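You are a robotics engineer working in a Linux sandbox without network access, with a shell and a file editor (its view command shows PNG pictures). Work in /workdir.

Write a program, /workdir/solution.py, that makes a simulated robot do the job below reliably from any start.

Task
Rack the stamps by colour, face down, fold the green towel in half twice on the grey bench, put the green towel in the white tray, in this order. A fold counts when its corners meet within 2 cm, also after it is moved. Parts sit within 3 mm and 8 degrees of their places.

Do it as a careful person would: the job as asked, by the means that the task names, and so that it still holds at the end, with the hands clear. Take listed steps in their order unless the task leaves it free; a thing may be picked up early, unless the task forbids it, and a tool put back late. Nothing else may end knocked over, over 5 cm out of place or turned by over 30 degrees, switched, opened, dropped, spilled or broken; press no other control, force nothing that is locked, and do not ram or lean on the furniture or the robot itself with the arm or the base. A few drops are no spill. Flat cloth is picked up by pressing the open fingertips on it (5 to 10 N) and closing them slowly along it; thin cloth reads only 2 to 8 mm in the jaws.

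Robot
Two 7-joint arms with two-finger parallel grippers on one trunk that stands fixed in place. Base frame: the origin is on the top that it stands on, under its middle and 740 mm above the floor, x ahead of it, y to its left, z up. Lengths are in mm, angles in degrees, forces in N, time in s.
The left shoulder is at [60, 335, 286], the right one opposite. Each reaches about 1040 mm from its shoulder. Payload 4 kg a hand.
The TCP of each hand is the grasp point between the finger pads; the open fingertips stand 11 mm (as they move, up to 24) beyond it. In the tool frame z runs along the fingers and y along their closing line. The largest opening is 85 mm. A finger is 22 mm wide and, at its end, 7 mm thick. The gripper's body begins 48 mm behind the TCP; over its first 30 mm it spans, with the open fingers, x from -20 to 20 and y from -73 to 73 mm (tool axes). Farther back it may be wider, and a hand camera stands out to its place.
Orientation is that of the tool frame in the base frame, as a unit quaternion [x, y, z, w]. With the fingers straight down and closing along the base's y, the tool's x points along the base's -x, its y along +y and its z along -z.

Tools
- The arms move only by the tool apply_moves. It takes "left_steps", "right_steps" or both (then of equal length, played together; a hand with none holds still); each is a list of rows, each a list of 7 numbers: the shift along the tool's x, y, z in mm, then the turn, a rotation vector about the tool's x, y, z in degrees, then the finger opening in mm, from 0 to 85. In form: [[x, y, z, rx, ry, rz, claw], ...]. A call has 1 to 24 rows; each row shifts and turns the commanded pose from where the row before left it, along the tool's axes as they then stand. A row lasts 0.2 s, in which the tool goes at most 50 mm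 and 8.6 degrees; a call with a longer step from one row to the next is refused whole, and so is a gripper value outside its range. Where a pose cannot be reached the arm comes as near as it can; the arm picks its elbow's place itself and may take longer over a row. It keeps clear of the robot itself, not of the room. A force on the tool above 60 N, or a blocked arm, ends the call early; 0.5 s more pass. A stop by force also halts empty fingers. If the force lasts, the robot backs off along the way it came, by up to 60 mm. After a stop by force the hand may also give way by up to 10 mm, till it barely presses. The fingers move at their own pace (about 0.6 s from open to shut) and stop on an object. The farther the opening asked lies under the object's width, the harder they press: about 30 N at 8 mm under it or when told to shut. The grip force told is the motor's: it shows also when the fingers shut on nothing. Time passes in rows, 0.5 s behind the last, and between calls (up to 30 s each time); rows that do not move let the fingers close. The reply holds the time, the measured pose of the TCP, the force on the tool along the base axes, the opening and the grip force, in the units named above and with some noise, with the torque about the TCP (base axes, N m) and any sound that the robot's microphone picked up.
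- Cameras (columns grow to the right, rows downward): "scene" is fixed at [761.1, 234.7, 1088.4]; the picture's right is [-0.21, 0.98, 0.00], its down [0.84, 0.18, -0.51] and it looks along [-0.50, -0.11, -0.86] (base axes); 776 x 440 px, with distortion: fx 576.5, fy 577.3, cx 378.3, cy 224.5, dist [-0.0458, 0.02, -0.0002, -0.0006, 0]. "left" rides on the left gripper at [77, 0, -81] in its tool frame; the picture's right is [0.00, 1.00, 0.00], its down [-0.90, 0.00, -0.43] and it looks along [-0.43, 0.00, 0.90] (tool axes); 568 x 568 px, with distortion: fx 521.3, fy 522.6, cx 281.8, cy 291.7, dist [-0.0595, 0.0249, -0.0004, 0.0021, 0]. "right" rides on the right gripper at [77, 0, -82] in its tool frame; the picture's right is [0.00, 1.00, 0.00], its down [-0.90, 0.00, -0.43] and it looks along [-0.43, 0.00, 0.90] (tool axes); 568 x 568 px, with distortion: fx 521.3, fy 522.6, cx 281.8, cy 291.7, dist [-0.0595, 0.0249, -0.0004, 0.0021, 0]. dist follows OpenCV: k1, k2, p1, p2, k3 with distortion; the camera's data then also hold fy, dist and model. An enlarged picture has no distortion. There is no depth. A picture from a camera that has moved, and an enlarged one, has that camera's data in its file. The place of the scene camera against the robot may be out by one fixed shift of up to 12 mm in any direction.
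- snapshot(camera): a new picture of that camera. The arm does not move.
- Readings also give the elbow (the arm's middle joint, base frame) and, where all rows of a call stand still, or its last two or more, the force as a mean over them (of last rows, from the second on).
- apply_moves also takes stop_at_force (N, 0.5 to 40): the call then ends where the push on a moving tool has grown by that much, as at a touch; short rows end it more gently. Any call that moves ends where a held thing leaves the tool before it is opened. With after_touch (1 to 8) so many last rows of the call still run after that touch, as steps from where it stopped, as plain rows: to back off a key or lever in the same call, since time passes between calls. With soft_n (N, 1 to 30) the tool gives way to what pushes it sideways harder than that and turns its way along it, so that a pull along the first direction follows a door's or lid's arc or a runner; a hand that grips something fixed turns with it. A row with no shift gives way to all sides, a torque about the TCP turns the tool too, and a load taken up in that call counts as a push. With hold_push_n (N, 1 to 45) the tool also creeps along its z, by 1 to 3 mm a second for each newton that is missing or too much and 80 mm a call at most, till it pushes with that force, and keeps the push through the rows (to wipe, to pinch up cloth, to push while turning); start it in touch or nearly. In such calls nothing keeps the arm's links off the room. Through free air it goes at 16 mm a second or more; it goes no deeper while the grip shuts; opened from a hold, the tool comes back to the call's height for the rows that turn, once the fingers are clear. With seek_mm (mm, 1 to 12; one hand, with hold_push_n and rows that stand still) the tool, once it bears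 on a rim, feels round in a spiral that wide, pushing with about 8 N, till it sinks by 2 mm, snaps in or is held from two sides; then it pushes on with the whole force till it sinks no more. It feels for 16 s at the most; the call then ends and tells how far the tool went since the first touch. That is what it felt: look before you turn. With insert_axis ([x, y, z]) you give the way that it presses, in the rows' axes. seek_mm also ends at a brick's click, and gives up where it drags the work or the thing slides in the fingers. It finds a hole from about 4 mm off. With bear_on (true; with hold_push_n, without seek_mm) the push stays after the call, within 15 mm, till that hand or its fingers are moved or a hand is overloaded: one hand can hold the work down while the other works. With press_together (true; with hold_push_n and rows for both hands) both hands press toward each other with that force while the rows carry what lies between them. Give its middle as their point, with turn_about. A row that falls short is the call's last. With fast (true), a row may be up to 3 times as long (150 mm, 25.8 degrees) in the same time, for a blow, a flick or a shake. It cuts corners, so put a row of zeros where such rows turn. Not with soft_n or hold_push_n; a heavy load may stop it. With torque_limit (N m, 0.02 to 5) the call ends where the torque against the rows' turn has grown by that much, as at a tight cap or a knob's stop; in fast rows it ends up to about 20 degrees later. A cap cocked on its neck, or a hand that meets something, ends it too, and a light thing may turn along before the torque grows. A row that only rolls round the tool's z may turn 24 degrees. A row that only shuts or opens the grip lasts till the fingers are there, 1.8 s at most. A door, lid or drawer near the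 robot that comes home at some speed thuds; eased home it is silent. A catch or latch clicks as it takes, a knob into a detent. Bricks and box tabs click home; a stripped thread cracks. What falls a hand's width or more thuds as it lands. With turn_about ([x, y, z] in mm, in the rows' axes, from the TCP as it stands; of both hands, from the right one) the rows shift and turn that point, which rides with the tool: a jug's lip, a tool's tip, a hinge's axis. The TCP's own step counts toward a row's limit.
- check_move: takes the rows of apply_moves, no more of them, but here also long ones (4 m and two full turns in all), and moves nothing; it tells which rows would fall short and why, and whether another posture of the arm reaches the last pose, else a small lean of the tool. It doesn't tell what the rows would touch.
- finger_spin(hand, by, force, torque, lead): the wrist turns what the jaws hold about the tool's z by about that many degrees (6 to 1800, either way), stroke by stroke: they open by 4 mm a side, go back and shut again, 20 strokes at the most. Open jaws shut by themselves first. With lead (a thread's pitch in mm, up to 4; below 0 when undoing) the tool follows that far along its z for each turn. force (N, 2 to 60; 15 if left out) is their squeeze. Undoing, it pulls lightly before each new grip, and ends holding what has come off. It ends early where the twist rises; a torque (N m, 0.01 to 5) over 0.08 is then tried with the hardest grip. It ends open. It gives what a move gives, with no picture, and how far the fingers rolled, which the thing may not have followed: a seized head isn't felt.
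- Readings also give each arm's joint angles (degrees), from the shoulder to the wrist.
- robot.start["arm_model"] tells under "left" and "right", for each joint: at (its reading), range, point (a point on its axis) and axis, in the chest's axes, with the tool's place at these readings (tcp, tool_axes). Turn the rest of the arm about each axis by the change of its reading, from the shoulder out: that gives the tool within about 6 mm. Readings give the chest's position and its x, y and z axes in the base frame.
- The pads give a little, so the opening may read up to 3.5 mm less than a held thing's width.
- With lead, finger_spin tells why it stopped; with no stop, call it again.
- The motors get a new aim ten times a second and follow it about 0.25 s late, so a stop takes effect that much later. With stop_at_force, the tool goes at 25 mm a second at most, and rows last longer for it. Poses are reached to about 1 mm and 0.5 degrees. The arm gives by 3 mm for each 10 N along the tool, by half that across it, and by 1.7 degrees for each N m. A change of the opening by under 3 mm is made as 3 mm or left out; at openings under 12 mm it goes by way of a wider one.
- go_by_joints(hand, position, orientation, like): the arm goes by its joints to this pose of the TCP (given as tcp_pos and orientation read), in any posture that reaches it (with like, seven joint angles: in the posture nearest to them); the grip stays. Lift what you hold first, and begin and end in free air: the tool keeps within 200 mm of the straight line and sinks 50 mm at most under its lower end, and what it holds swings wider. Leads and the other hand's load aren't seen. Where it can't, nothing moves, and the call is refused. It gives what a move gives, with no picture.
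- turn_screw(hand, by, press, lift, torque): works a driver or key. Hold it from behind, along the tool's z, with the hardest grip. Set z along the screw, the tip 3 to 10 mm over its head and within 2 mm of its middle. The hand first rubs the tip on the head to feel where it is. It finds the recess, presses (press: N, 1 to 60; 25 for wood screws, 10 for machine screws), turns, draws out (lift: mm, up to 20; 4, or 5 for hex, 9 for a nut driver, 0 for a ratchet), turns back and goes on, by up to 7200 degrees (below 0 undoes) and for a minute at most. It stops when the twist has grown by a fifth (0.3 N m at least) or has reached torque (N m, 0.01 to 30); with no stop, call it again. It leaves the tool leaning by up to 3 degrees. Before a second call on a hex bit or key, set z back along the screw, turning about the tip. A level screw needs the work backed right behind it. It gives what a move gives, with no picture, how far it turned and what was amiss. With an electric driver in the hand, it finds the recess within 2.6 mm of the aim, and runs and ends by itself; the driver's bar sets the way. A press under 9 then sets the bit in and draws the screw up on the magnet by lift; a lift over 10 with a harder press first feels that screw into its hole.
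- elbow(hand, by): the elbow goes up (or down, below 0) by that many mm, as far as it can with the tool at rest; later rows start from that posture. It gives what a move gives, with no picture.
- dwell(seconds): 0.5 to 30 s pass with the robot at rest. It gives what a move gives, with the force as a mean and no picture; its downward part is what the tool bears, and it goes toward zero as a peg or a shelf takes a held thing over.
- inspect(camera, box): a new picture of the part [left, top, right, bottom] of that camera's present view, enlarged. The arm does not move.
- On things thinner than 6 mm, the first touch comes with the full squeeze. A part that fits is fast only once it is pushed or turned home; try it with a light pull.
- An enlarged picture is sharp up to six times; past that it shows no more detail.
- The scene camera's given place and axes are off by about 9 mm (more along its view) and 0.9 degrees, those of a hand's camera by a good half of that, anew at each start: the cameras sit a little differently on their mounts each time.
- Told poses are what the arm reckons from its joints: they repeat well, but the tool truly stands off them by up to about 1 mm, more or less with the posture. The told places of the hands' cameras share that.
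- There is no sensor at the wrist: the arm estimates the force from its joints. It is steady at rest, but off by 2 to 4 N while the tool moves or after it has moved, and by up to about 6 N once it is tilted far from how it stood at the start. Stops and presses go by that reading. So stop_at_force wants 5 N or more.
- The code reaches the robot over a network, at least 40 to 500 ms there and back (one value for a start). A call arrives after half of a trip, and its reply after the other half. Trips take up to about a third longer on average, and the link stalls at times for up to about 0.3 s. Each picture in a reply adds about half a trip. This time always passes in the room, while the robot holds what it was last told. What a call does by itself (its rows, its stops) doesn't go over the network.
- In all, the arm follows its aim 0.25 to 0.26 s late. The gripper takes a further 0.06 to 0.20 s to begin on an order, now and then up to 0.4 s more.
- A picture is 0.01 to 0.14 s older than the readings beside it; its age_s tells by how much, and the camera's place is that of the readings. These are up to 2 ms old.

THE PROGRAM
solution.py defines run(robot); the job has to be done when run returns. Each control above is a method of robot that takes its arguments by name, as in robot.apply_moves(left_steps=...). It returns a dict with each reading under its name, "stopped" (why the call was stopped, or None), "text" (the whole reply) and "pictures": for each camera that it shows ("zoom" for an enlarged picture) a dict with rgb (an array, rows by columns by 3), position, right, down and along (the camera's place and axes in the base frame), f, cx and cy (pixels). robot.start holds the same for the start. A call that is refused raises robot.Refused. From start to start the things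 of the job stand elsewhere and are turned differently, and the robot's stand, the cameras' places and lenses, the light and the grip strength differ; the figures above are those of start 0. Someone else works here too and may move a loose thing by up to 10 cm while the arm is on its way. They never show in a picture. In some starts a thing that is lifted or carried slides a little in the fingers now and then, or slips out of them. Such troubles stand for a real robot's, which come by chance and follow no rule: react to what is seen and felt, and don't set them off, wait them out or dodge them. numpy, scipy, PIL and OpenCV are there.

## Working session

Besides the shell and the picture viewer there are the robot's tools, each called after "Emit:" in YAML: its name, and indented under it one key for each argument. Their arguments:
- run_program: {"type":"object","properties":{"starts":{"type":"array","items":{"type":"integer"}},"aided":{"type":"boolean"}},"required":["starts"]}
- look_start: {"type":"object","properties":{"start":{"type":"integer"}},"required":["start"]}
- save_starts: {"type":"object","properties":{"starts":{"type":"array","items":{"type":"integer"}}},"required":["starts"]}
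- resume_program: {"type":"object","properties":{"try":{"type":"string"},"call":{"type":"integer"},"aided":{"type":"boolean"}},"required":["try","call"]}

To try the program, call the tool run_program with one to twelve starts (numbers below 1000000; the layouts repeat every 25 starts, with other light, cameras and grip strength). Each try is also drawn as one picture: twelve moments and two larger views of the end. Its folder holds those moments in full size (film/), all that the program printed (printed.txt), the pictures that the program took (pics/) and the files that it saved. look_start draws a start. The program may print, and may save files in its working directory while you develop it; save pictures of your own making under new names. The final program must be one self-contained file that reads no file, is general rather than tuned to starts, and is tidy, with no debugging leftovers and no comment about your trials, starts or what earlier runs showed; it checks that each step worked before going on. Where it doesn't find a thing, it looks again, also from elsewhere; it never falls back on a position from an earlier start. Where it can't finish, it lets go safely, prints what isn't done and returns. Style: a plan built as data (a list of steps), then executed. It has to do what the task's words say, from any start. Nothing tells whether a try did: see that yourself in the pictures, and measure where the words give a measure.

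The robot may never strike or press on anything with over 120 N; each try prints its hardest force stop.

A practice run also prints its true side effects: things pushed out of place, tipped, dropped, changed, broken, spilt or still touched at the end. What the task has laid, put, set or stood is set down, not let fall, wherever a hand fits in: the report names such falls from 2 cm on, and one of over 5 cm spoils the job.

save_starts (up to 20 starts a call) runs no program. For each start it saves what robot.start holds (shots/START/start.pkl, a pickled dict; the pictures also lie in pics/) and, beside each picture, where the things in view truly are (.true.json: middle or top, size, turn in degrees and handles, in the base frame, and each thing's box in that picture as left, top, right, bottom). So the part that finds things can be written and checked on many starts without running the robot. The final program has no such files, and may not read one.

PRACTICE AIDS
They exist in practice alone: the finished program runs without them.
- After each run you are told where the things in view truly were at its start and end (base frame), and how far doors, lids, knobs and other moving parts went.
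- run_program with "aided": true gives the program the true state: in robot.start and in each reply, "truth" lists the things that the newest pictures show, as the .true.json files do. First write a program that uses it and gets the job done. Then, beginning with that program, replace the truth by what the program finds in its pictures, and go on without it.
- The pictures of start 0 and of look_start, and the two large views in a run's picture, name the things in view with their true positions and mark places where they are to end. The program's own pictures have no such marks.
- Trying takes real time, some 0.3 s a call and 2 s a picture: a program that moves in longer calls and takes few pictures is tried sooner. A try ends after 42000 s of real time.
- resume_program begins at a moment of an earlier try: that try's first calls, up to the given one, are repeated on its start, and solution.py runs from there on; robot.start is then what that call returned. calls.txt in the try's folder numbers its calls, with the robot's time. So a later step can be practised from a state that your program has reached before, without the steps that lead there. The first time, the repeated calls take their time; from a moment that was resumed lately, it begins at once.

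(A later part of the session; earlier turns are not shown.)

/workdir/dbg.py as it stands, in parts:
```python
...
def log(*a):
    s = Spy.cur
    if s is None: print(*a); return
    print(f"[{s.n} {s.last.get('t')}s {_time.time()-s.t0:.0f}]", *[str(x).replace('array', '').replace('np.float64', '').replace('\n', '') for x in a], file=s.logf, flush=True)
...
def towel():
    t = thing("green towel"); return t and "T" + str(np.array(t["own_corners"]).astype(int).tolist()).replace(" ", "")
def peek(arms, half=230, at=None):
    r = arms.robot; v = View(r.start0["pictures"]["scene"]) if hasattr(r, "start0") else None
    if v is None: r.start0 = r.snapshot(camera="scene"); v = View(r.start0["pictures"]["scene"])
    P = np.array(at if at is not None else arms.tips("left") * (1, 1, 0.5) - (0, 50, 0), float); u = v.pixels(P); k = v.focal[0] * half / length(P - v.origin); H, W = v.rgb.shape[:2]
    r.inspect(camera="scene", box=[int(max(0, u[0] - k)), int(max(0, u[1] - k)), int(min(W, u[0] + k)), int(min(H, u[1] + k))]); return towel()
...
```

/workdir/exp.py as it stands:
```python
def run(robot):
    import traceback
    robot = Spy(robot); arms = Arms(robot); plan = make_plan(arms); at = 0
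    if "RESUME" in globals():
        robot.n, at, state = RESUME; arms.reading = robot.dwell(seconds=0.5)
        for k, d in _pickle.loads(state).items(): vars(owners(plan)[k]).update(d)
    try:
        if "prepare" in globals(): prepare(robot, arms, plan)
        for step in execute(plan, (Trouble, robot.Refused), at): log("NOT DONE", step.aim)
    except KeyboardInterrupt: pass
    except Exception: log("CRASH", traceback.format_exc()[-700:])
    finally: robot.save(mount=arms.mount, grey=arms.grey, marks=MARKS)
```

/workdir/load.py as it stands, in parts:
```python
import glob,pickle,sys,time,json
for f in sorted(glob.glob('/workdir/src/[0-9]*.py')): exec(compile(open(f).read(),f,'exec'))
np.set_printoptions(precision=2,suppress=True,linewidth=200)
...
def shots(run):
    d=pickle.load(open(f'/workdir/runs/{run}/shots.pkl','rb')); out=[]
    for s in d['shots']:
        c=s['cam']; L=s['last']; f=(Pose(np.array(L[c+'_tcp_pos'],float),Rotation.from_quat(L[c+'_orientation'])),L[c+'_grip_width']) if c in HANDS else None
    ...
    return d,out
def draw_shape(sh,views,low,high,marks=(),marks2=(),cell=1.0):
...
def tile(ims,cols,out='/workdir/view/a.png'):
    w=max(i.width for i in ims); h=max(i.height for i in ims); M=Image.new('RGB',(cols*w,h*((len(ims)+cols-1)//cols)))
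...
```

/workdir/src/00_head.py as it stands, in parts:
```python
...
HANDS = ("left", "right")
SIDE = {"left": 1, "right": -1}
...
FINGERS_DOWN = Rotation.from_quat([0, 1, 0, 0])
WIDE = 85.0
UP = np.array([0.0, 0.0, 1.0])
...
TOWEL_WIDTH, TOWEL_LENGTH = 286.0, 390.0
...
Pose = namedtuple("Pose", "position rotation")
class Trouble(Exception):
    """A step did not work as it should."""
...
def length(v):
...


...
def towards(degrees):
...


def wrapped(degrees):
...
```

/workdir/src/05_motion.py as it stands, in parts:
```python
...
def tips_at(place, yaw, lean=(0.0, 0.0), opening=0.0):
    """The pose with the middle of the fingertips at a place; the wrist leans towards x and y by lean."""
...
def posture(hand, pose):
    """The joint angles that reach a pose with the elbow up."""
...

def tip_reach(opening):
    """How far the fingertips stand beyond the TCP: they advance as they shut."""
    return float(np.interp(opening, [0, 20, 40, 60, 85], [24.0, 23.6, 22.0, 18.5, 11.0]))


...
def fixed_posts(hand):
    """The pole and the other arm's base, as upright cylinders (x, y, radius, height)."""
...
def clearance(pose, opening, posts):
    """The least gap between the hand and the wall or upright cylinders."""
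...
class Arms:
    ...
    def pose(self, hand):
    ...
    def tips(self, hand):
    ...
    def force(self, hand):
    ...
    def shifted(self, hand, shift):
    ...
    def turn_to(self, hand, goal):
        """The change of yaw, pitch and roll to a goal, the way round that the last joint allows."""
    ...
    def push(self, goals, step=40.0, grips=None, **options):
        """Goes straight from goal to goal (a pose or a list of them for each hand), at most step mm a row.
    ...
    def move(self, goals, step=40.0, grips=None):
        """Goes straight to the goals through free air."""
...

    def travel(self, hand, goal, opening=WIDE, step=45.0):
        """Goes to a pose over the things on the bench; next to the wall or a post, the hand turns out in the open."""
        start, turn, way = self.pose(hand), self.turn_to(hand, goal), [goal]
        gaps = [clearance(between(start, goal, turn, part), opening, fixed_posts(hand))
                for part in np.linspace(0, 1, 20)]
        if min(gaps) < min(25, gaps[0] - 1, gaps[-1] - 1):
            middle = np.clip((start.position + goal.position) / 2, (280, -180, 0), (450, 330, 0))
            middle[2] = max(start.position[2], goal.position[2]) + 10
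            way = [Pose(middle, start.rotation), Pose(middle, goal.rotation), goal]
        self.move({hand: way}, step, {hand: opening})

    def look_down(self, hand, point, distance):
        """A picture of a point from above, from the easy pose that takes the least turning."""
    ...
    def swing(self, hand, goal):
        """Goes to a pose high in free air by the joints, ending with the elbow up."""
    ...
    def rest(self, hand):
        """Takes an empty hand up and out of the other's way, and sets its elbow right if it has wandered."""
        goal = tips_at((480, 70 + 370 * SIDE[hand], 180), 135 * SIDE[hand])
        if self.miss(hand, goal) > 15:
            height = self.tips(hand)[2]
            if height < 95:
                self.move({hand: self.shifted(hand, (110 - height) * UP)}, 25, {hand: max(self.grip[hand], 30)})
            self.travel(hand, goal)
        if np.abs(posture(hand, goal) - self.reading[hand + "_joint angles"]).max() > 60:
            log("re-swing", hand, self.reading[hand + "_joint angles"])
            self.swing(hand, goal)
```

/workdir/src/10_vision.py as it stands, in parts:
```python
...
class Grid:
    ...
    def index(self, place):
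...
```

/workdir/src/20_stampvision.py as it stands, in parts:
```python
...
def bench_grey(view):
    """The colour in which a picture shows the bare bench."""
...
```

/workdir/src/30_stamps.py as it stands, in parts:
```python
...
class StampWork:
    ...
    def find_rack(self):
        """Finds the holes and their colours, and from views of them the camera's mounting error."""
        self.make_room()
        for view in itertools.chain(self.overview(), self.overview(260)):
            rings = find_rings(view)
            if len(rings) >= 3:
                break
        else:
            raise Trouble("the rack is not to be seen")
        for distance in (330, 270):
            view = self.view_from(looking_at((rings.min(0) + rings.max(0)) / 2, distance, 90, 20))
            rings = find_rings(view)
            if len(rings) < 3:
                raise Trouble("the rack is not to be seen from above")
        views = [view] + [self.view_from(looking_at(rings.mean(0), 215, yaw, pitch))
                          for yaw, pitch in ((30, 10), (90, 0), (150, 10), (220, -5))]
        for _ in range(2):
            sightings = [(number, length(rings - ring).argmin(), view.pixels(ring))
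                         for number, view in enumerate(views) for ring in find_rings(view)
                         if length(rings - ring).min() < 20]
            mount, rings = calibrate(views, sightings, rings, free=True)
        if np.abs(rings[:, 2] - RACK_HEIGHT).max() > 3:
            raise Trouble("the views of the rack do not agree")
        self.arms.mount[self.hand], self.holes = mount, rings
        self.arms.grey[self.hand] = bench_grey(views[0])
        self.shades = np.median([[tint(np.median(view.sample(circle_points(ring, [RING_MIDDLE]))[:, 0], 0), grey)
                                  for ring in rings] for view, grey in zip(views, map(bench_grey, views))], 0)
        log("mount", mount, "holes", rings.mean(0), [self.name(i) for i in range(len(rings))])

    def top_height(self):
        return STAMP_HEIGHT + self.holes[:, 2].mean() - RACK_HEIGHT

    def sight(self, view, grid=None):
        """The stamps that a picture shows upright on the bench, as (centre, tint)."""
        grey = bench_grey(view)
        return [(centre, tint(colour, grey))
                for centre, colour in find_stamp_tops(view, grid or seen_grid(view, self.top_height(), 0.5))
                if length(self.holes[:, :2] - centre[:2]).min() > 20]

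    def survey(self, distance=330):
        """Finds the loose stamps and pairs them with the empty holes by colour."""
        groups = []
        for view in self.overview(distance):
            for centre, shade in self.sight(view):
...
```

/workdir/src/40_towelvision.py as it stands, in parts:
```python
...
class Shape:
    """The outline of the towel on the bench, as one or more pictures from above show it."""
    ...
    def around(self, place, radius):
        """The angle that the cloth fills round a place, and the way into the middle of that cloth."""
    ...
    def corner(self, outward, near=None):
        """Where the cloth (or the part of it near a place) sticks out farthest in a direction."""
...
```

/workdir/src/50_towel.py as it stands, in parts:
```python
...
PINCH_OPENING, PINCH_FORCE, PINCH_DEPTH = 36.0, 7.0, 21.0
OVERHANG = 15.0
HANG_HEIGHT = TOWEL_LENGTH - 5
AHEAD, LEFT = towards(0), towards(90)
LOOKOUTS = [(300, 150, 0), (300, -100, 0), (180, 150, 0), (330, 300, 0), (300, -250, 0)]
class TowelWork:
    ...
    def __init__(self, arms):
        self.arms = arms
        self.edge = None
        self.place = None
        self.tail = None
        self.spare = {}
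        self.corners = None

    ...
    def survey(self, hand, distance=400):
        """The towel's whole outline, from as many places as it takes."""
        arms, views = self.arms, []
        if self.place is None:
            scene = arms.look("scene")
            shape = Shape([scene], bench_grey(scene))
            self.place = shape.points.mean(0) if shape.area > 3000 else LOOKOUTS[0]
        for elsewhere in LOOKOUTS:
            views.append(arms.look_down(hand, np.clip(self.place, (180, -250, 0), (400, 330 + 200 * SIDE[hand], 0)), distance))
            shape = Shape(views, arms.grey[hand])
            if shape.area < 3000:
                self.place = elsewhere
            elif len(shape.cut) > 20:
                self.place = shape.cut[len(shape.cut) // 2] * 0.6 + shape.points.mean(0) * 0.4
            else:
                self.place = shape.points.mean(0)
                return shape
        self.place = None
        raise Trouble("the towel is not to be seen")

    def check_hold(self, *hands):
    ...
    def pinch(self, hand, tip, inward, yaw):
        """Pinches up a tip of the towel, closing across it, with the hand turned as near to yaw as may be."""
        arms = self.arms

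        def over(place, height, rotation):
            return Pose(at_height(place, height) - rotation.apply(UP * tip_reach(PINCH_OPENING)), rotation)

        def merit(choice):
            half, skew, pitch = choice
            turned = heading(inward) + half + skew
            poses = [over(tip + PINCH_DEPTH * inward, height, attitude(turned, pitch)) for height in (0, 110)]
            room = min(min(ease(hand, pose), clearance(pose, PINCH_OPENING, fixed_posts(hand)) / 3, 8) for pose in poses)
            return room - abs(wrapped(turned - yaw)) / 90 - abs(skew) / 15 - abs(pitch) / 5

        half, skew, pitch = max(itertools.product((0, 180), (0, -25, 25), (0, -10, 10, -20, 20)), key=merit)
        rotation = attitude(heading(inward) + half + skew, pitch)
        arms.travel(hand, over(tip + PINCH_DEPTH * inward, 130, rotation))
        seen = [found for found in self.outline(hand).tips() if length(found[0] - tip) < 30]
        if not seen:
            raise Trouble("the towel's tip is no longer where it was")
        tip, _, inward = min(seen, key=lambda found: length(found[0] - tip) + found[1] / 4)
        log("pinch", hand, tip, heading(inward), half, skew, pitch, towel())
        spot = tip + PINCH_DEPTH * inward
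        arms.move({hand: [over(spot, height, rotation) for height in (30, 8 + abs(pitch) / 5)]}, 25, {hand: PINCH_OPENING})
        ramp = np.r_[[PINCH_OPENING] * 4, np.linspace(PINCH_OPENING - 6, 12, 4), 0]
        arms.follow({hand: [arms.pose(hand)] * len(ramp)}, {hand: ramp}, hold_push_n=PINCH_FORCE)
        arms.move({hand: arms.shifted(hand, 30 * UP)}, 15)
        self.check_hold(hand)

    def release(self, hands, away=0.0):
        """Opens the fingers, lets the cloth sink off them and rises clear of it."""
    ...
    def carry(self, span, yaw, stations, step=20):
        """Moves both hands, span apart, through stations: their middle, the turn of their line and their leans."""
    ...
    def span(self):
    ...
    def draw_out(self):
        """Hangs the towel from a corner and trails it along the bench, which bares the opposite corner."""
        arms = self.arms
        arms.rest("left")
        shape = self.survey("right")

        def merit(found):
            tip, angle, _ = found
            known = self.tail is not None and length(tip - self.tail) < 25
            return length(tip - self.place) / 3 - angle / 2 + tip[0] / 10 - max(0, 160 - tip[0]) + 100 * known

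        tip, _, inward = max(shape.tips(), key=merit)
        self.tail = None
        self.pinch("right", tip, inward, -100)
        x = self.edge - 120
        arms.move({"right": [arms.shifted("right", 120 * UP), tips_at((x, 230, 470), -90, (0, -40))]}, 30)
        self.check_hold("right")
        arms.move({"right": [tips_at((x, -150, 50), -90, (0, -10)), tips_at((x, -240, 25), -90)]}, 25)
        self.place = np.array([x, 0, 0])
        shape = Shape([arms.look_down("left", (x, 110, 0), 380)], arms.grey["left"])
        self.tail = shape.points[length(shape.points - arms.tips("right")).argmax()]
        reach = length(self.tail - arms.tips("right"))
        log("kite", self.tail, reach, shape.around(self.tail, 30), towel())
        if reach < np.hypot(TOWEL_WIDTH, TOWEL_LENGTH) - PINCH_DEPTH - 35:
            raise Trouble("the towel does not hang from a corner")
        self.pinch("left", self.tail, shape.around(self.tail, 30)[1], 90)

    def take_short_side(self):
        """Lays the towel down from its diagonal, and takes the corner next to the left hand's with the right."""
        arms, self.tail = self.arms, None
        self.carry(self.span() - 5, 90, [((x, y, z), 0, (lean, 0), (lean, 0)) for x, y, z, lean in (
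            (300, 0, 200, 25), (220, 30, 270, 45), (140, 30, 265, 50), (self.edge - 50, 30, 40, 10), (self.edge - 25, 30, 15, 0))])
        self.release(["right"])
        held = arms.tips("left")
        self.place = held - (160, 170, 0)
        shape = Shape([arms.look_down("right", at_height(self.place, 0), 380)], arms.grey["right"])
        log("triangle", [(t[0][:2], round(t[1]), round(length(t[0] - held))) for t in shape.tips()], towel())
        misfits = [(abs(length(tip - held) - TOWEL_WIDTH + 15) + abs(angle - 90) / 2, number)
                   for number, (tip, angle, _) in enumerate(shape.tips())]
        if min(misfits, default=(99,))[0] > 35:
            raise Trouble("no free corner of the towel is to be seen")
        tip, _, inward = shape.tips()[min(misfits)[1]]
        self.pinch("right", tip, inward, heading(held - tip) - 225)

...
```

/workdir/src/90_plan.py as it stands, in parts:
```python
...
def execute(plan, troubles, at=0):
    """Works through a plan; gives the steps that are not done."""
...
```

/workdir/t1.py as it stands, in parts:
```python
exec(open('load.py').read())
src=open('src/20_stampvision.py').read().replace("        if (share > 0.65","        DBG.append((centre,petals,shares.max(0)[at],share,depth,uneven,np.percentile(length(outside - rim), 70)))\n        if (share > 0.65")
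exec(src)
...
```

Emit:
run_program:
  starts: [115,116,117,118]
  aided: true

```text
start 115: the program ran to its end; ended at 376 s after 222 calls; force stops 0; side effects: none; picture: runs/024_start115/film.png
truly, at the start (base frame, mm): red clay stamp middle [283.0, -9.0, 25.0], turned -23.0 degrees; orange clay stamp middle [226.0, -230.0, 25.0], turned 119.0 degrees; yellow clay stamp middle [268.0, -311.0, 25.0], turned 6.0 degrees; green clay stamp middle [243.0, -69.0, 25.0], turned 113.0 degrees; blue clay stamp middle [218.0, -139.0, 25.0], turned -168.0 degrees; purple clay stamp middle [359.0, -152.0, 25.0], turned 55.0 degrees; pink clay stamp middle [409.0, -131.0, 25.0], turned 70.0 degrees; white clay stamp middle [407.0, -176.0, 25.0], turned -153.0 degrees; black clay stamp middle [325.0, -48.0, 25.0], turned 3.0 degrees; green towel middle [161.0, 199.0, 23.0], its own corners [[286.0, 245.0, 6.0], [169.0, 243.0, 1.0], [57.0, 271.0, 5.0], [109.0, 70.0, 1.0]], 26% lying open; towel tray top [250.0, 510.0, 4.0], turned 90.0 degrees
truly, at the end (base frame, mm): red clay stamp middle [96.0, -215.0, 33.0], turned -69.0 degrees; orange clay stamp middle [96.0, -170.0, 33.0], turned 133.0 degrees; yellow clay stamp middle [96.0, -126.0, 33.0], turned -9.0 degrees; green clay stamp middle [141.0, -214.0, 33.0], turned -143.0 degrees; blue clay stamp middle [140.0, -170.0, 33.0], turned -168.0 degrees; purple clay stamp middle [140.0, -125.0, 33.0], turned 54.0 degrees; pink clay stamp middle [184.0, -214.0, 33.0], turned 71.0 degrees; white clay stamp middle [185.0, -170.0, 33.0], turned -153.0 degrees; black clay stamp middle [184.0, -125.0, 33.0], turned 18.0 degrees; green towel middle [161.0, 199.0, 23.0], its own corners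 [[286.0, 245.0, 6.0], [169.0, 243.0, 1.0], [57.0, 271.0, 5.0], [109.0, 70.0, 1.0]], 26% lying open; towel tray top [250.0, 510.0, 4.0], turned 90.0 degrees; white tray middle [250.0, 510.0, 15.0], turned 90.0 degrees
draw the towel out by a corner: the towel is not to be seen
draw the towel out by a corner: the towel is not to be seen
draw the towel out by a corner: the towel is not to be seen
draw the towel out by a corner: the towel is not to be seen

start 116: the program ran to its end; ended at 506 s after 249 calls; force stops 0; side effects: none; picture: runs/024_start116/film.png
truly, at the start (base frame, mm): red clay stamp middle [316.0, -28.0, 25.0], turned -74.0 degrees; orange clay stamp middle [303.0, -355.0, 25.0], turned -172.0 degrees; yellow clay stamp middle [405.0, -93.0, 25.0], turned 117.0 degrees; green clay stamp middle [223.0, -42.0, 25.0], turned -82.0 degrees; blue clay stamp middle [276.0, -136.0, 25.0], turned -15.0 degrees; purple clay stamp middle [378.0, -177.0, 25.0], turned 110.0 degrees; pink clay stamp middle [343.0, -308.0, 25.0], turned -135.0 degrees; white clay stamp middle [191.0, -300.0, 25.0], turned 89.0 degrees; black clay stamp middle [317.0, -101.0, 25.0], turned -81.0 degrees; green towel middle [175.0, 174.0, 21.0], its own corners [[259.0, 277.0, 1.0], [177.0, 217.0, 1.0], [30.0, 185.0, 12.0], [186.0, 86.0, 1.0]], 25% lying open; towel tray top [250.0, 510.0, 4.0], turned 90.0 degrees
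truly, at the end (base frame, mm): red clay stamp middle [96.0, -214.0, 33.0], turned 2.0 degrees; orange clay stamp middle [96.0, -170.0, 33.0], turned -172.0 degrees; yellow clay stamp middle [96.0, -127.0, 33.0], turned 117.0 degrees; green clay stamp middle [140.0, -214.0, 33.0], turned 38.0 degrees; blue clay stamp middle [140.0, -171.0, 33.0], turned 0.0 degrees; purple clay stamp middle [139.0, -126.0, 33.0], turned 110.0 degrees; pink clay stamp middle [184.0, -213.0, 33.0], turned 149.0 degrees; white clay stamp middle [184.0, -170.0, 33.0], turned 89.0 degrees; black clay stamp middle [184.0, -126.0, 33.0], turned -96.0 degrees; green towel middle [358.0, -31.0, 10.0], its own corners [[327.0, 112.0, 4.0], [252.0, 48.0, 5.0], [323.0, -94.0, 14.0], [290.0, -79.0, 9.0]], 35% lying open; grey bench top [100.0, 150.0, 0.0], turned 90.0 degrees; towel tray top [250.0, 510.0, 4.0], turned 90.0 degrees; white tray middle [250.0, 510.0, 15.0], turned 90.0 degrees
draw the towel out by a corner: the towel does not hang from a corner
while letting go: stopped in row 7 (right hand): the arm was blocked (upper arm on something outside); the commanded pose is now the measured one
draw the towel out by a corner: the towel does not hang from a corner
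draw the towel out by a corner: the towel does not hang from a corner
draw the towel out by a corner: the towel does not hang from a corner

start 117: the program ran to its end; ended at 516 s after 250 calls; force stops 0; side effects: none; picture: runs/024_start117/film.png
truly, at the start (base frame, mm): red clay stamp middle [338.0, -52.0, 25.0], turned 16.0 degrees; orange clay stamp middle [176.0, -295.0, 25.0], turned -108.0 degrees; yellow clay stamp middle [336.0, -246.0, 25.0], turned 160.0 degrees; green clay stamp middle [222.0, 15.0, 25.0], turned 88.0 degrees; blue clay stamp middle [381.0, -101.0, 25.0], turned 72.0 degrees; purple clay stamp middle [220.0, -213.0, 25.0], turned 91.0 degrees; pink clay stamp middle [402.0, -274.0, 25.0], turned 95.0 degrees; white clay stamp middle [310.0, -374.0, 25.0], turned -58.0 degrees; black clay stamp middle [282.0, -140.0, 25.0], turned 61.0 degrees; green towel middle [209.0, 184.0, 18.0], its own corners [[318.0, 251.0, 1.0], [208.0, 225.0, 1.0], [61.0, 228.0, 9.0], [128.0, 68.0, 1.0]], 28% lying open; towel tray top [250.0, 510.0, 4.0], turned 90.0 degrees
truly, at the end (base frame, mm): red clay stamp middle [96.0, -213.0, 33.0], turned -29.0 degrees; orange clay stamp middle [96.0, -169.0, 33.0], turned -109.0 degrees; yellow clay stamp middle [97.0, -127.0, 33.0], turned 160.0 degrees; green clay stamp middle [140.0, -214.0, 33.0], turned 103.0 degrees; blue clay stamp middle [141.0, -170.0, 33.0], turned 73.0 degrees; purple clay stamp middle [141.0, -126.0, 33.0], turned 91.0 degrees; pink clay stamp middle [183.0, -214.0, 33.0], turned 5.0 degrees; white clay stamp middle [183.0, -171.0, 33.0], turned -162.0 degrees; black clay stamp middle [184.0, -126.0, 33.0], turned 76.0 degrees; green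 towel middle [371.0, -37.0, 6.0], its own corners [[304.0, -46.0, 7.0], [333.0, -86.0, 2.0], [451.0, 127.0, 1.0], [345.0, 132.0, 1.0]], 37% lying open; grey bench top [100.0, 150.0, 0.0], turned 90.0 degrees; white tray middle [250.0, 510.0, 15.0], turned 90.0 degrees
find the rack: the views of the rack do not agree
draw the towel out by a corner: the towel does not hang from a corner
draw the towel out by a corner: the towel does not hang from a corner
draw the towel out by a corner: the towel does not hang from a corner
draw the towel out by a corner: the right hand has no hold of the towel

start 118: the program ran to its end; ended at 551 s after 250 calls; force stops 0; side effects: none; picture: runs/024_start118/film.png
truly, at the start (base frame, mm): red clay stamp middle [265.0, -38.0, 25.0], turned -86.0 degrees; orange clay stamp middle [240.0, -220.0, 25.0], turned 74.0 degrees; yellow clay stamp middle [371.0, -77.0, 25.0], turned -107.0 degrees; green clay stamp middle [179.0, -42.0, 25.0], turned -139.0 degrees; blue clay stamp middle [220.0, -168.0, 25.0], turned -106.0 degrees; purple clay stamp middle [335.0, -133.0, 25.0], turned 101.0 degrees; pink clay stamp middle [292.0, -298.0, 25.0], turned 121.0 degrees; white clay stamp middle [196.0, -345.0, 25.0], turned -14.0 degrees; black clay stamp middle [274.0, -137.0, 25.0], turned -11.0 degrees; green towel middle [160.0, 160.0, 19.0], its own corners [[250.0, 249.0, 1.0], [161.0, 201.0, 1.0], [11.0, 178.0, 1.0], [166.0, 1.0, 1.0]], 30% lying open; towel tray top [250.0, 510.0, 4.0], turned 90.0 degrees
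truly, at the end (base frame, mm): red clay stamp middle [96.0, -215.0, 33.0], turned -41.0 degrees; orange clay stamp middle [96.0, -169.0, 33.0], turned 89.0 degrees; yellow clay stamp middle [96.0, -125.0, 33.0], turned -107.0 degrees; green clay stamp middle [140.0, -214.0, 33.0], turned -35.0 degrees; blue clay stamp middle [141.0, -170.0, 33.0], turned -106.0 degrees; purple clay stamp middle [140.0, -126.0, 33.0], turned 101.0 degrees; pink clay stamp middle [185.0, -214.0, 33.0], turned 122.0 degrees; white clay stamp middle [184.0, -169.0, 33.0], turned -73.0 degrees; black clay stamp middle [184.0, -125.0, 33.0], turned -11.0 degrees; green towel middle [331.0, -62.0, 12.0], its own corners [[359.0, 145.0, 2.0], [382.0, 5.0, 1.0], [340.0, -84.0, 22.0], [420.0, -23.0, 1.0]], 30% lying open; grey bench top [100.0, 150.0, 0.0], turned 90.0 degrees; towel tray top [250.0, 510.0, 4.0], turned 90.0 degrees; white tray middle [250.0, 510.0, 15.0], turned 90.0 degrees
draw the towel out by a corner: the towel does not hang from a corner
draw the towel out by a corner: the towel does not hang from a corner
draw the towel out by a corner: the towel does not hang from a corner
draw the towel out by a corner: the towel does not hang from a corner
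```

```bash
cd /workdir; cat > lg.sh <<'EOF'
#!/bin/bash
# lg.sh RUNGLOB [fromstep] [width]: towel part of the logs
for f in /workdir/runs/$1*/log.txt; do echo "#### $f" | cut -d/ -f4; sed -n "/STEP ${2:-5} /,\$p" $f | grep -v "^chest\|^left_\|^right_\|STEP" | sed -E 's/\.0\b//g; s/([0-9])\.( |,|\])/\1\2/g; s/(\.[0-9])[0-9]+/\1/g; s/ +/ /g; s/\[ /[/g; s/^\[([0-9]+) [^]]*\]/\1/' | cut -c1-${3:-200}; done
EOF
chmod +x lg.sh; ./lg.sh 024
```

```text
024_start115
175 [ease] right 12 22 [313 -84 304] [56 -3 0 113 16 57 -52]
185 TROUBLE draw the towel out by a corner the towel is not to be seen
185 [ease] right 7 22 [312 -85 304] [60 -3 0 115 21 57 -64]
187 [ease] right 13 22 [312 -85 304] [60 -3 0 115 22 57 -65]
197 TROUBLE draw the towel out by a corner the towel is not to be seen
197 [ease] right 7 22 [313 -85 304] [60 -3 0 115 21 57 -64]
199 [ease] right 13 22 [312 -85 304] [60 -3 0 115 22 57 -64]
209 TROUBLE draw the towel out by a corner the towel is not to be seen
209 [ease] right 7 22 [312 -85 305] [60 -3 0 114 21 57 -64]
211 [ease] right 12 22 [314 -85 304] [56 -3 0 113 16 57 -52]
221 TROUBLE draw the towel out by a corner the towel is not to be seen
221 [ease] right 8 22 [313 -85 304] [56 -3 0 113 16 57 -52]
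222 NOT DONE draw the towel out by a corner
222 NOT DONE take the towel by a short side
222 NOT DONE spread the towel
222 NOT DONE take the towel's flat side
222 NOT DONE fold the towel in half
222 NOT DONE fold the towel in half again
222 NOT DONE put the towel in the tray
024_start116
180 [ease] right 12 22 [313 -85 304] [56 -3 0 113 16 57 -52]
184 pinch right [260 275 0] -103.2 0 0 0 T[[259,277,1],[177,217,1],[30,185,12],[186,86,1]]
187 hold [2.4]
188 hold [2.4]
192 kite [346 114 0] 355.3 (97.6, ([-0.0, -1 , 0 ])) T[[329,-228,24],[391,-135,17],[345,115,1],[258,-20,1]]
192 TROUBLE draw the towel out by a corner the towel does not hang from a corner
197 [stop] stopped in row 7 (right hand): the arm was blocked (upper arm on something outside); the commanded pose is now
197 TROUBLE2 stopped in row 7 (right hand): the arm was blocked (upper arm on something outside); the commanded pose is now the measured one
201 pinch right [345 114 0] -86.4 0 0 0 T[[322,-80,19],[390,-133,21],[345,115,1],[258,-20,1]]
204 hold [2.8]
205 hold [2.8]
209 kite [394 119 0] 362.4 (96.7, ([-0.5 , -0.8, 0 ])) T[[397,119,1],[351,87,12],[328,-218,34],[369,-34,4]]
209 TROUBLE draw the towel out by a corner the towel does not hang from a corner
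218 pinch right [396 118 0] -119.0 0 0 0 T[[397,119,1],[351,87,11],[339,-83,26],[369,-34,4]]
221 hold [2.8]
222 hold [2.8]
226 kite [371 153 0] 395.2 (92.1, ([-0.3, -0.9, 0 ])) T[[331,-218,36],[202,-60,1],[373,153,4],[410,63,10]]
226 TROUBLE draw the towel out by a corner the towel does not hang from a corner
233 [joints] right [122.5, 41.9, 89.4, 93.4, -19.4, 75, -64]
235 pinch right [373 151 0] -113.0 0 0 0 T[[314,-90,19],[202,-60,1],[373,153,4],[410,63,9]]
238 hold [2.4]
239 hold [2.4]
243 kite [418 121 0] 372.1 (100.9, ([-0.6, -0.8, 0 ])) T[[332,117,6],[247,37,6],[323,-220,14],[284,-92,6]]
243 TROUBLE draw the towel out by a corner the towel does not hang from a corner
248 re-swing right [45.6, 31.5, 63.4, 101.6, -30.9, 66.8, 72.1]
249 NOT DONE draw the towel out by a corner
249 NOT DONE take the towel by a short side
249 NOT DONE spread the towel
249 NOT DONE take the towel's flat side
249 NOT DONE fold the towel in half
249 NOT DONE fold the towel in half again
249 NOT DONE put the towel in the tray
024_start117
190 [ease] right 13 22 [317 -85 304] [59 -3 0 114 21 57 -64]
194 pinch right [319 251 0] -112.4 0 0 0 T[[318,251,1],[208,225,1],[61,228,9],[128,68,1]]
197 hold [5.1]
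198 hold [5.1]
202 kite [364 137 0] 379.8 (93.2, ([-0.2, -0.9, 0 ])) T[[333,-222,20],[296,-97,1],[364,139,1],[345,55,2]]
202 TROUBLE draw the towel out by a corner the towel does not hang from a corner
211 pinch right [364 140 0] -100.9 0 0 0 T[[336,-85,17],[296,-96,1],[364,140,1],[345,55,2]]
214 hold [2.4]
215 hold [2.4]
219 kite [404 60 0] 312.2 (117.2, ([-0.6, -0.7, 0 ])) T[[283,24,4],[260,8,18],[329,-222,37],[282,-33,7]]
219 TROUBLE draw the towel out by a corner the towel does not hang from a corner
228 pinch right [410 59 0] -138.8 0 0 0 T[[283,24,4],[260,8,19],[328,-93,23],[283,-31,4]]
231 hold [2.7]
232 hold [2.7]
236 kite [400 74 0] 323.2 (104.9, ([0.2, -0.9, 0 ])) T[[307,-130,17],[323,-162,1],[399,75,1],[289,57,1]]
236 TROUBLE draw the towel out by a corner the towel does not hang from a corner
243 [joints] right [121.4, 36.6, 79.9, 93.2, -11.1, 72.7, -73.4]
245 pinch right [438 128 0] -83.8 0 0 0 T[[300,-49,9],[333,-86,1],[437,127,1],[327,125,1]]
248 hold [0]
248 TROUBLE draw the towel out by a corner the right hand has no hold of the towel
250 NOT DONE draw the towel out by a corner
250 NOT DONE take the towel by a short side
250 NOT DONE spread the towel
250 NOT DONE take the towel's flat side
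250 NOT DONE fold the towel in half
250 NOT DONE fold the towel in half again
250 NOT DONE put the towel in the tray
024_start118
182 [ease] right 12 22 [313 -85 304] [56 -3 0 114 16 57 -52]
186 pinch right [251 247 0] -138.0 0 0 0 T[[250,249,1],[161,201,1],[11,178,1],[166,1,1]]
189 hold [3.7]
190 hold [3.1]
194 kite [315 153 0] 394.2 (91.4, ([0.1, -0.9, 0 ])) T[[331,-229,48],[389,-109,2],[314,152,1],[272,5,1]]
194 TROUBLE draw the towel out by a corner the towel does not hang from a corner
203 pinch right [315 152 0] -80.3 0 0 0 T[[314,-90,33],[388,-109,2],[314,153,1],[272,6,1]]
206 hold [2.8]
207 hold [2.8]
211 kite [252 158 0] 406.6 (103.2, ([0.3, -0.9, 0 ])) T[[252,157,1],[317,78,15],[332,-219,34],[434,-49,1]]
211 TROUBLE draw the towel out by a corner the towel does not hang from a corner
220 pinch right [253 158 0] -67.7 0 0 0 T[[252,157,1],[317,78,14],[336,-79,21],[434,-49,1]]
223 hold [2.8]
224 hold [2.8]
228 kite [369 138 0] 380.9 (93.2, ([-0.3, -0.9, 0 ])) T[[331,-215,37],[311,-37,21],[369,138,1],[199,57,1]]
228 TROUBLE draw the towel out by a corner the towel does not hang from a corner
235 [joints] right [120.5, 34.6, 78.4, 93.1, -9.7, 72.6, -73.8]
237 pinch right [369 138 0] -108.7 0 0 0 T[[326,-85,4],[311,-36,21],[368,138,1],[199,57,1]]
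240 hold [1.9]
241 hold [1.9]
245 kite [359 144 0] 386.1 (52.9, ([-0.0, -1 , 0 ])) T[[359,145,4],[382,3,1],[331,-219,23],[413,-29,1]]
245 TROUBLE draw the towel out by a corner the towel does not hang from a corner
250 NOT DONE draw the towel out by a corner
250 NOT DONE take the towel by a short side
250 NOT DONE spread the towel
250 NOT DONE take the towel's flat side
250 NOT DONE fold the towel in half
250 NOT DONE fold the towel in half again
250 NOT DONE put the towel in the tray
```

```bash
cd /workdir && grep -v "^chest\|^left_\|^right_" runs/010_start13/log.txt | cut -c1-160 | head; cat > /tmp/t.py <<'EOF'
exec(open('/workdir/load.py').read())
ims=[]
d,V=shots('024_start115'); W=[v for v in V if v.tag==5 and v.cam=='right'][:1]; print(d['grey'],bench_grey(W[0]))
ims.append(draw_shape(Shape(W,d['grey']['right']),W,(0,-100),(480,380)))
for r in (116,117,118):
    d,V=shots(f'024_start{r}')
    for v in [v for v in V if v.tag==5 and v.cam=='left'][:3 if r==116 else 2]: ims.append(draw_shape(Shape([v],d['grey']['left']),[v],(100,-200),(480,280),[],v.truth['green towel']['own_corners']))
tile(ims,4)
EOF
python3 /tmp/t.py
```

```text
[2 310.1s 5] [-151.15    0.03   -0.11]
[4 312.9s 19] towel ([[335.0, 254.0, 449.0], [369.0, 188.0, 218.0], [335.0, 224.0, 9.0], [352.0, 296.0, 120.0]], 0.09, 474.0)
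[9 325.9s 87] towel ([[330.0, -218.0, 19.0], [379.0, -108.0, 3.0], [336.0, 144.0, 1.0], [268.0, 28.0, 20.0]], 0.33, 47.0)
[12 331.8s 117] press [ 1.17 -0.2   1.5 ] [-1.6 -0.2  8.3]
[13 339.6s 163] shut [ 0.97 -0.7   4.  ] [-1.4  0.7  7.5] 3.2
[14 339.6s 164] 337.0340772496215
[16 344.1s 190] towel ([[252.0, -93.0, 238.0], [287.0, 6.0, 82.0], [250.0, 265.0, 245.0], [214.0, 98.0, 25.0]], 0.21, 266.0)
[16 344.1s 190] [-0.2 -0.4  0.1] [ 2.4 -0.9  0.2]
[22 355.0s 246] towel ([[400.0, -118.0, 7.0], [325.0, -25.0, 2.0], [422.0, 237.0, 7.0], [179.0, 79.0, 1.0]], 0.43, 37.0)
{'left': array([142.04, 146.28, 151.64], dtype=float32), 'right': array([157.69, 154.42, 156.68], dtype=float32)} [194.14 191.57 195.7 ]
```

View /workdir/view/a.png

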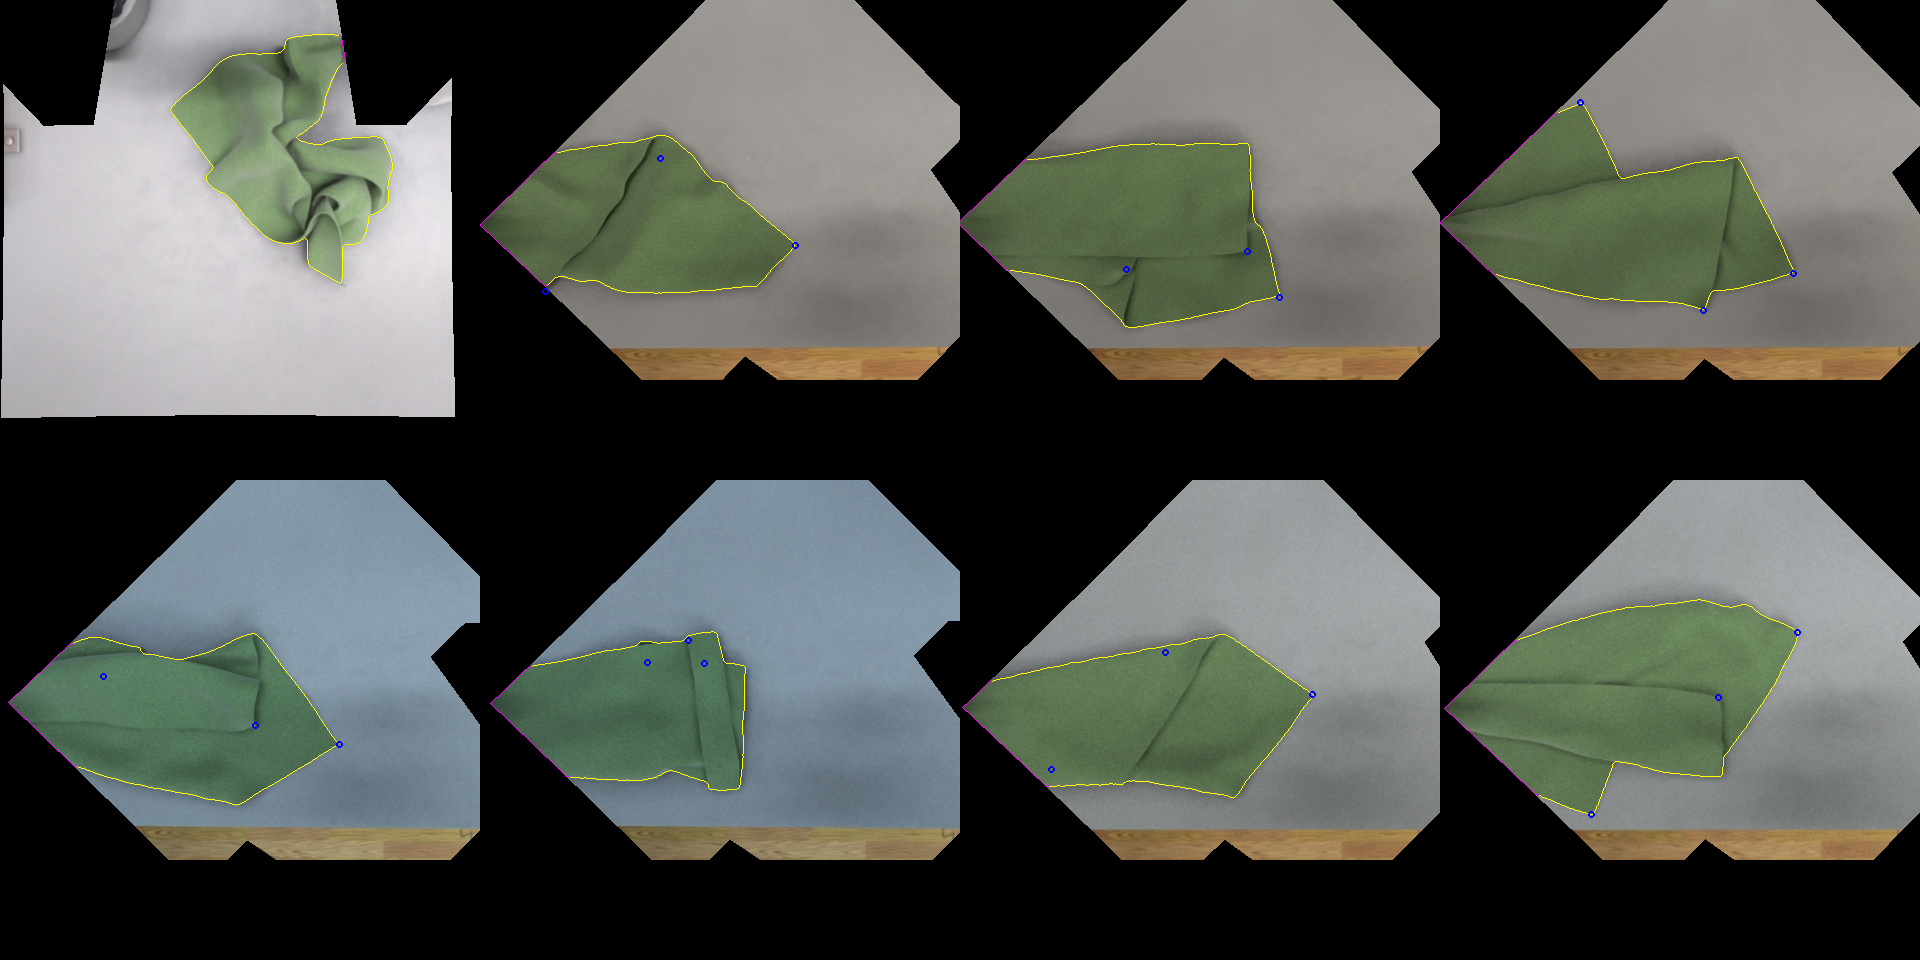

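```bash
cd /workdir && cat > ed.py <<'EOF'
def sub(p, old, new):
    p = '/workdir/src/' + p if '/' not in p else p; s = open(p).read(); assert s.count(old) == 1, (s.count(old), old[:60]); open(p, 'w').write(s.replace(old, new))
def between(p, a, b, new):
    p = '/workdir/src/' + p if '/' not in p else p; s = open(p).read(); assert s.count(a) == 1, (s.count(a), a); i = s.index(a); j = s.index(b, i + len(a)) if b else len(s); open(p, 'w').write(s[:i] + new + s[j:])
M, V, SV, S, TV, T, P = '05_motion.py', '10_vision.py', '20_stampvision.py', '30_stamps.py', '40_towelvision.py', '50_towel.py', '90_plan.py'
EOF
python3 - <<'EOF'
exec(open('/workdir/ed.py').read())
sub(M,'def tip_reach(','''def roomy(hand, pose):
    """The pose, moved away from the shoulder where the upper arm would stand upright and the elbow swing."""
    q = posture(hand, pose)
    return Pose(pose.position + 6 * max(0, 12 - q[1]) * towards(-SIDE[hand] * q[0]), pose.rotation)


def tip_reach(''')
between(M,'        start, turn, way = self.pose(hand)','        if min(gaps)','''        self.raise_elbow(hand)
        start, turn = self.pose(hand), self.turn_to(hand, goal)
        way = [roomy(hand, between(start, goal, turn, part)) for part in (0.25, 0.5, 0.75)] + [goal]
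        gaps = [clearance(between(start, goal, turn, part), opening, fixed_posts(hand))
                for part in np.linspace(0, 1, 20)]
''')
sub(M,'way = [Pose(middle, start.rotation), Pose(middle, goal.rotation), goal]','way = [roomy(hand, Pose(middle, pose.rotation)) for pose in (start, *way)] + [goal]')
sub(M,'    def travel(','''    def raise_elbow(self, hand):
        """Brings an elbow that has drifted sideways back to the top."""
        if abs(self.reading[hand + "_joint angles"][2]) > 30:
            log("elbow", hand, self.reading[hand + "_joint angles"][:3])
            self.reading = self.robot.elbow(hand=hand, by=150)
            log("elbow", hand, self.reading[hand + "_joint angles"][:3])

    def travel(''')
sub(M,'goal = tips_at((480, 70 + 370 * SIDE[hand], 180), 135 * SIDE[hand])','goal = tips_at(RESTING_PLACE[hand], 135 * SIDE[hand])')
sub('00_head.py','WIDE = 85.0','RESTING_PLACE = {"left": (440, 560, 180), "right": (520, -210, 180)}\nWIDE = 85.0')
between(T,'        for elsewhere in LOOKOUTS:','        self.place = None\n        raise','''        low, high = (180, -250, 0), (400, 330 + 200 * SIDE[hand], 0)
        place = np.clip(self.place, low, high)
        for elsewhere in LOOKOUTS:
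            views.append(arms.look_down(hand, place, distance))
            shape = Shape(views, arms.grey[hand])
            if shape.area < 3000:
                place = np.clip(elsewhere, low, high)
                continue
            self.place, before = shape.points.mean(0), place
            if len(shape.cut) > 20:
                place = np.clip(0.6 * shape.cut[len(shape.cut) // 2] + 0.4 * self.place, low, high)
            if length(place - before) < 25 or len(views) > 2:
                return shape
''')
between(T,'        arms.move({"right": [arms.shifted("right", 120 * UP)','        self.release(["right"])','''        for _ in range(2):
            arms.rest("left")
            arms.move({"right": [tips_at((x + 20, arms.tips("right")[1] / 2 + 90, 200), -90, (10, -10)),
                                 tips_at((x, 320, DIAGONAL), -90, (0, -45))]}, 30)
            self.check_hold("right")
            arms.move({"right": [tips_at((x, 60, 330), -90, (8, -20)), tips_at((x, -190, 70), -90, (5, 0)),
                                 tips_at((x, -265, 25), -90)]}, 25)
            self.place = np.array([x, 0, 0])
            shape = Shape([arms.look_down("left", (x, 110, 0), 380)], arms.grey["left"])
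            tail = shape.corner(LEFT)
            reach, (angle, inward) = length(tail - arms.tips("right")), shape.around(tail, 30)
            log("kite", tail, reach, angle, towel())
            if reach > DIAGONAL - 110 and angle < 108:
                break
        self.pinch("left", tail, inward, 90)

    def take_short_side(self):
        """Lays the towel down from its diagonal, and takes the corner next to the left hand's with the right."""
        arms, taut = self.arms, DIAGONAL - 2 * PINCH_DEPTH
        self.carry(min(self.span(), taut) - 10, 90, [((300, 0, 200), 0, (25, 0), (25, 0)), ((260, 30, 290), 0, (40, 0), (40, 0))], 30)
        arms.push({hand: arms.shifted(hand, SIDE[hand] * (taut - self.span()) / 2 * LEFT) for hand in HANDS}, 4, stop_at_force=7)
        log("taut", self.span(), arms.force("left"), arms.force("right"), peek(arms, 260, (260, 30, 180)))
        if self.span() < taut - 45:
            raise Trouble("the hands do not hold opposite corners of the towel")
        self.carry(self.span() - 8, 90, [((x, 30, z), 0, (lean, 0), (lean, 0)) for x, z, lean in (
            (130, 250, 50), (260, 180, 30), (self.edge - 50, 45, 10), (self.edge - 15, 15, 0))])
''')
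sub(T,'''            known = self.tail is not None and length(tip - self.tail) < 25
            return length(tip - self.place) / 3 - angle / 2 + tip[0] / 10 - max(0, 160 - tip[0]) + 100 * known
''','''            awkward = max(0, 160 - tip[0], tip[0] - self.edge + 30, -200 - tip[1])
            return length(tip - self.place) / 3 - angle / 2 + tip[0] / 10 - awkward
''')
sub(T,'''        self.tail = None
        self.pinch''','''        self.pinch''')
sub(T,'''        self.tail = None
''','')
sub(T,'HANG_HEIGHT = TOWEL_LENGTH - 5','DIAGONAL = float(np.hypot(TOWEL_WIDTH, TOWEL_LENGTH))\nHANG_HEIGHT = TOWEL_LENGTH - 5')
sub(T,'''            return room - abs(wrapped(turned - yaw)) / 90''','''            beyond = max(0, poses[0].position[0] + 22 * abs(towards(turned)[1]) - self.edge)
            return room - beyond - abs(wrapped(turned - yaw)) / 90''')
sub(T,'(0, -25, 25)','(0, -25, 25, -45, 45)')
sub('/workdir/exp.py','''for step in execute(plan, (Trouble, robot.Refused), at): log''','''if "ONCE" in globals(): plan = [s._replace(tries=1) if k > 4 else s for k, s in enumerate(plan)]
        for step in execute(plan, (Trouble, robot.Refused), at)[:1]: log''')
EOF
echo "ONCE = 1" > once.py; ./mk.sh "once.py exp.py"
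```

```text
(no output)
```

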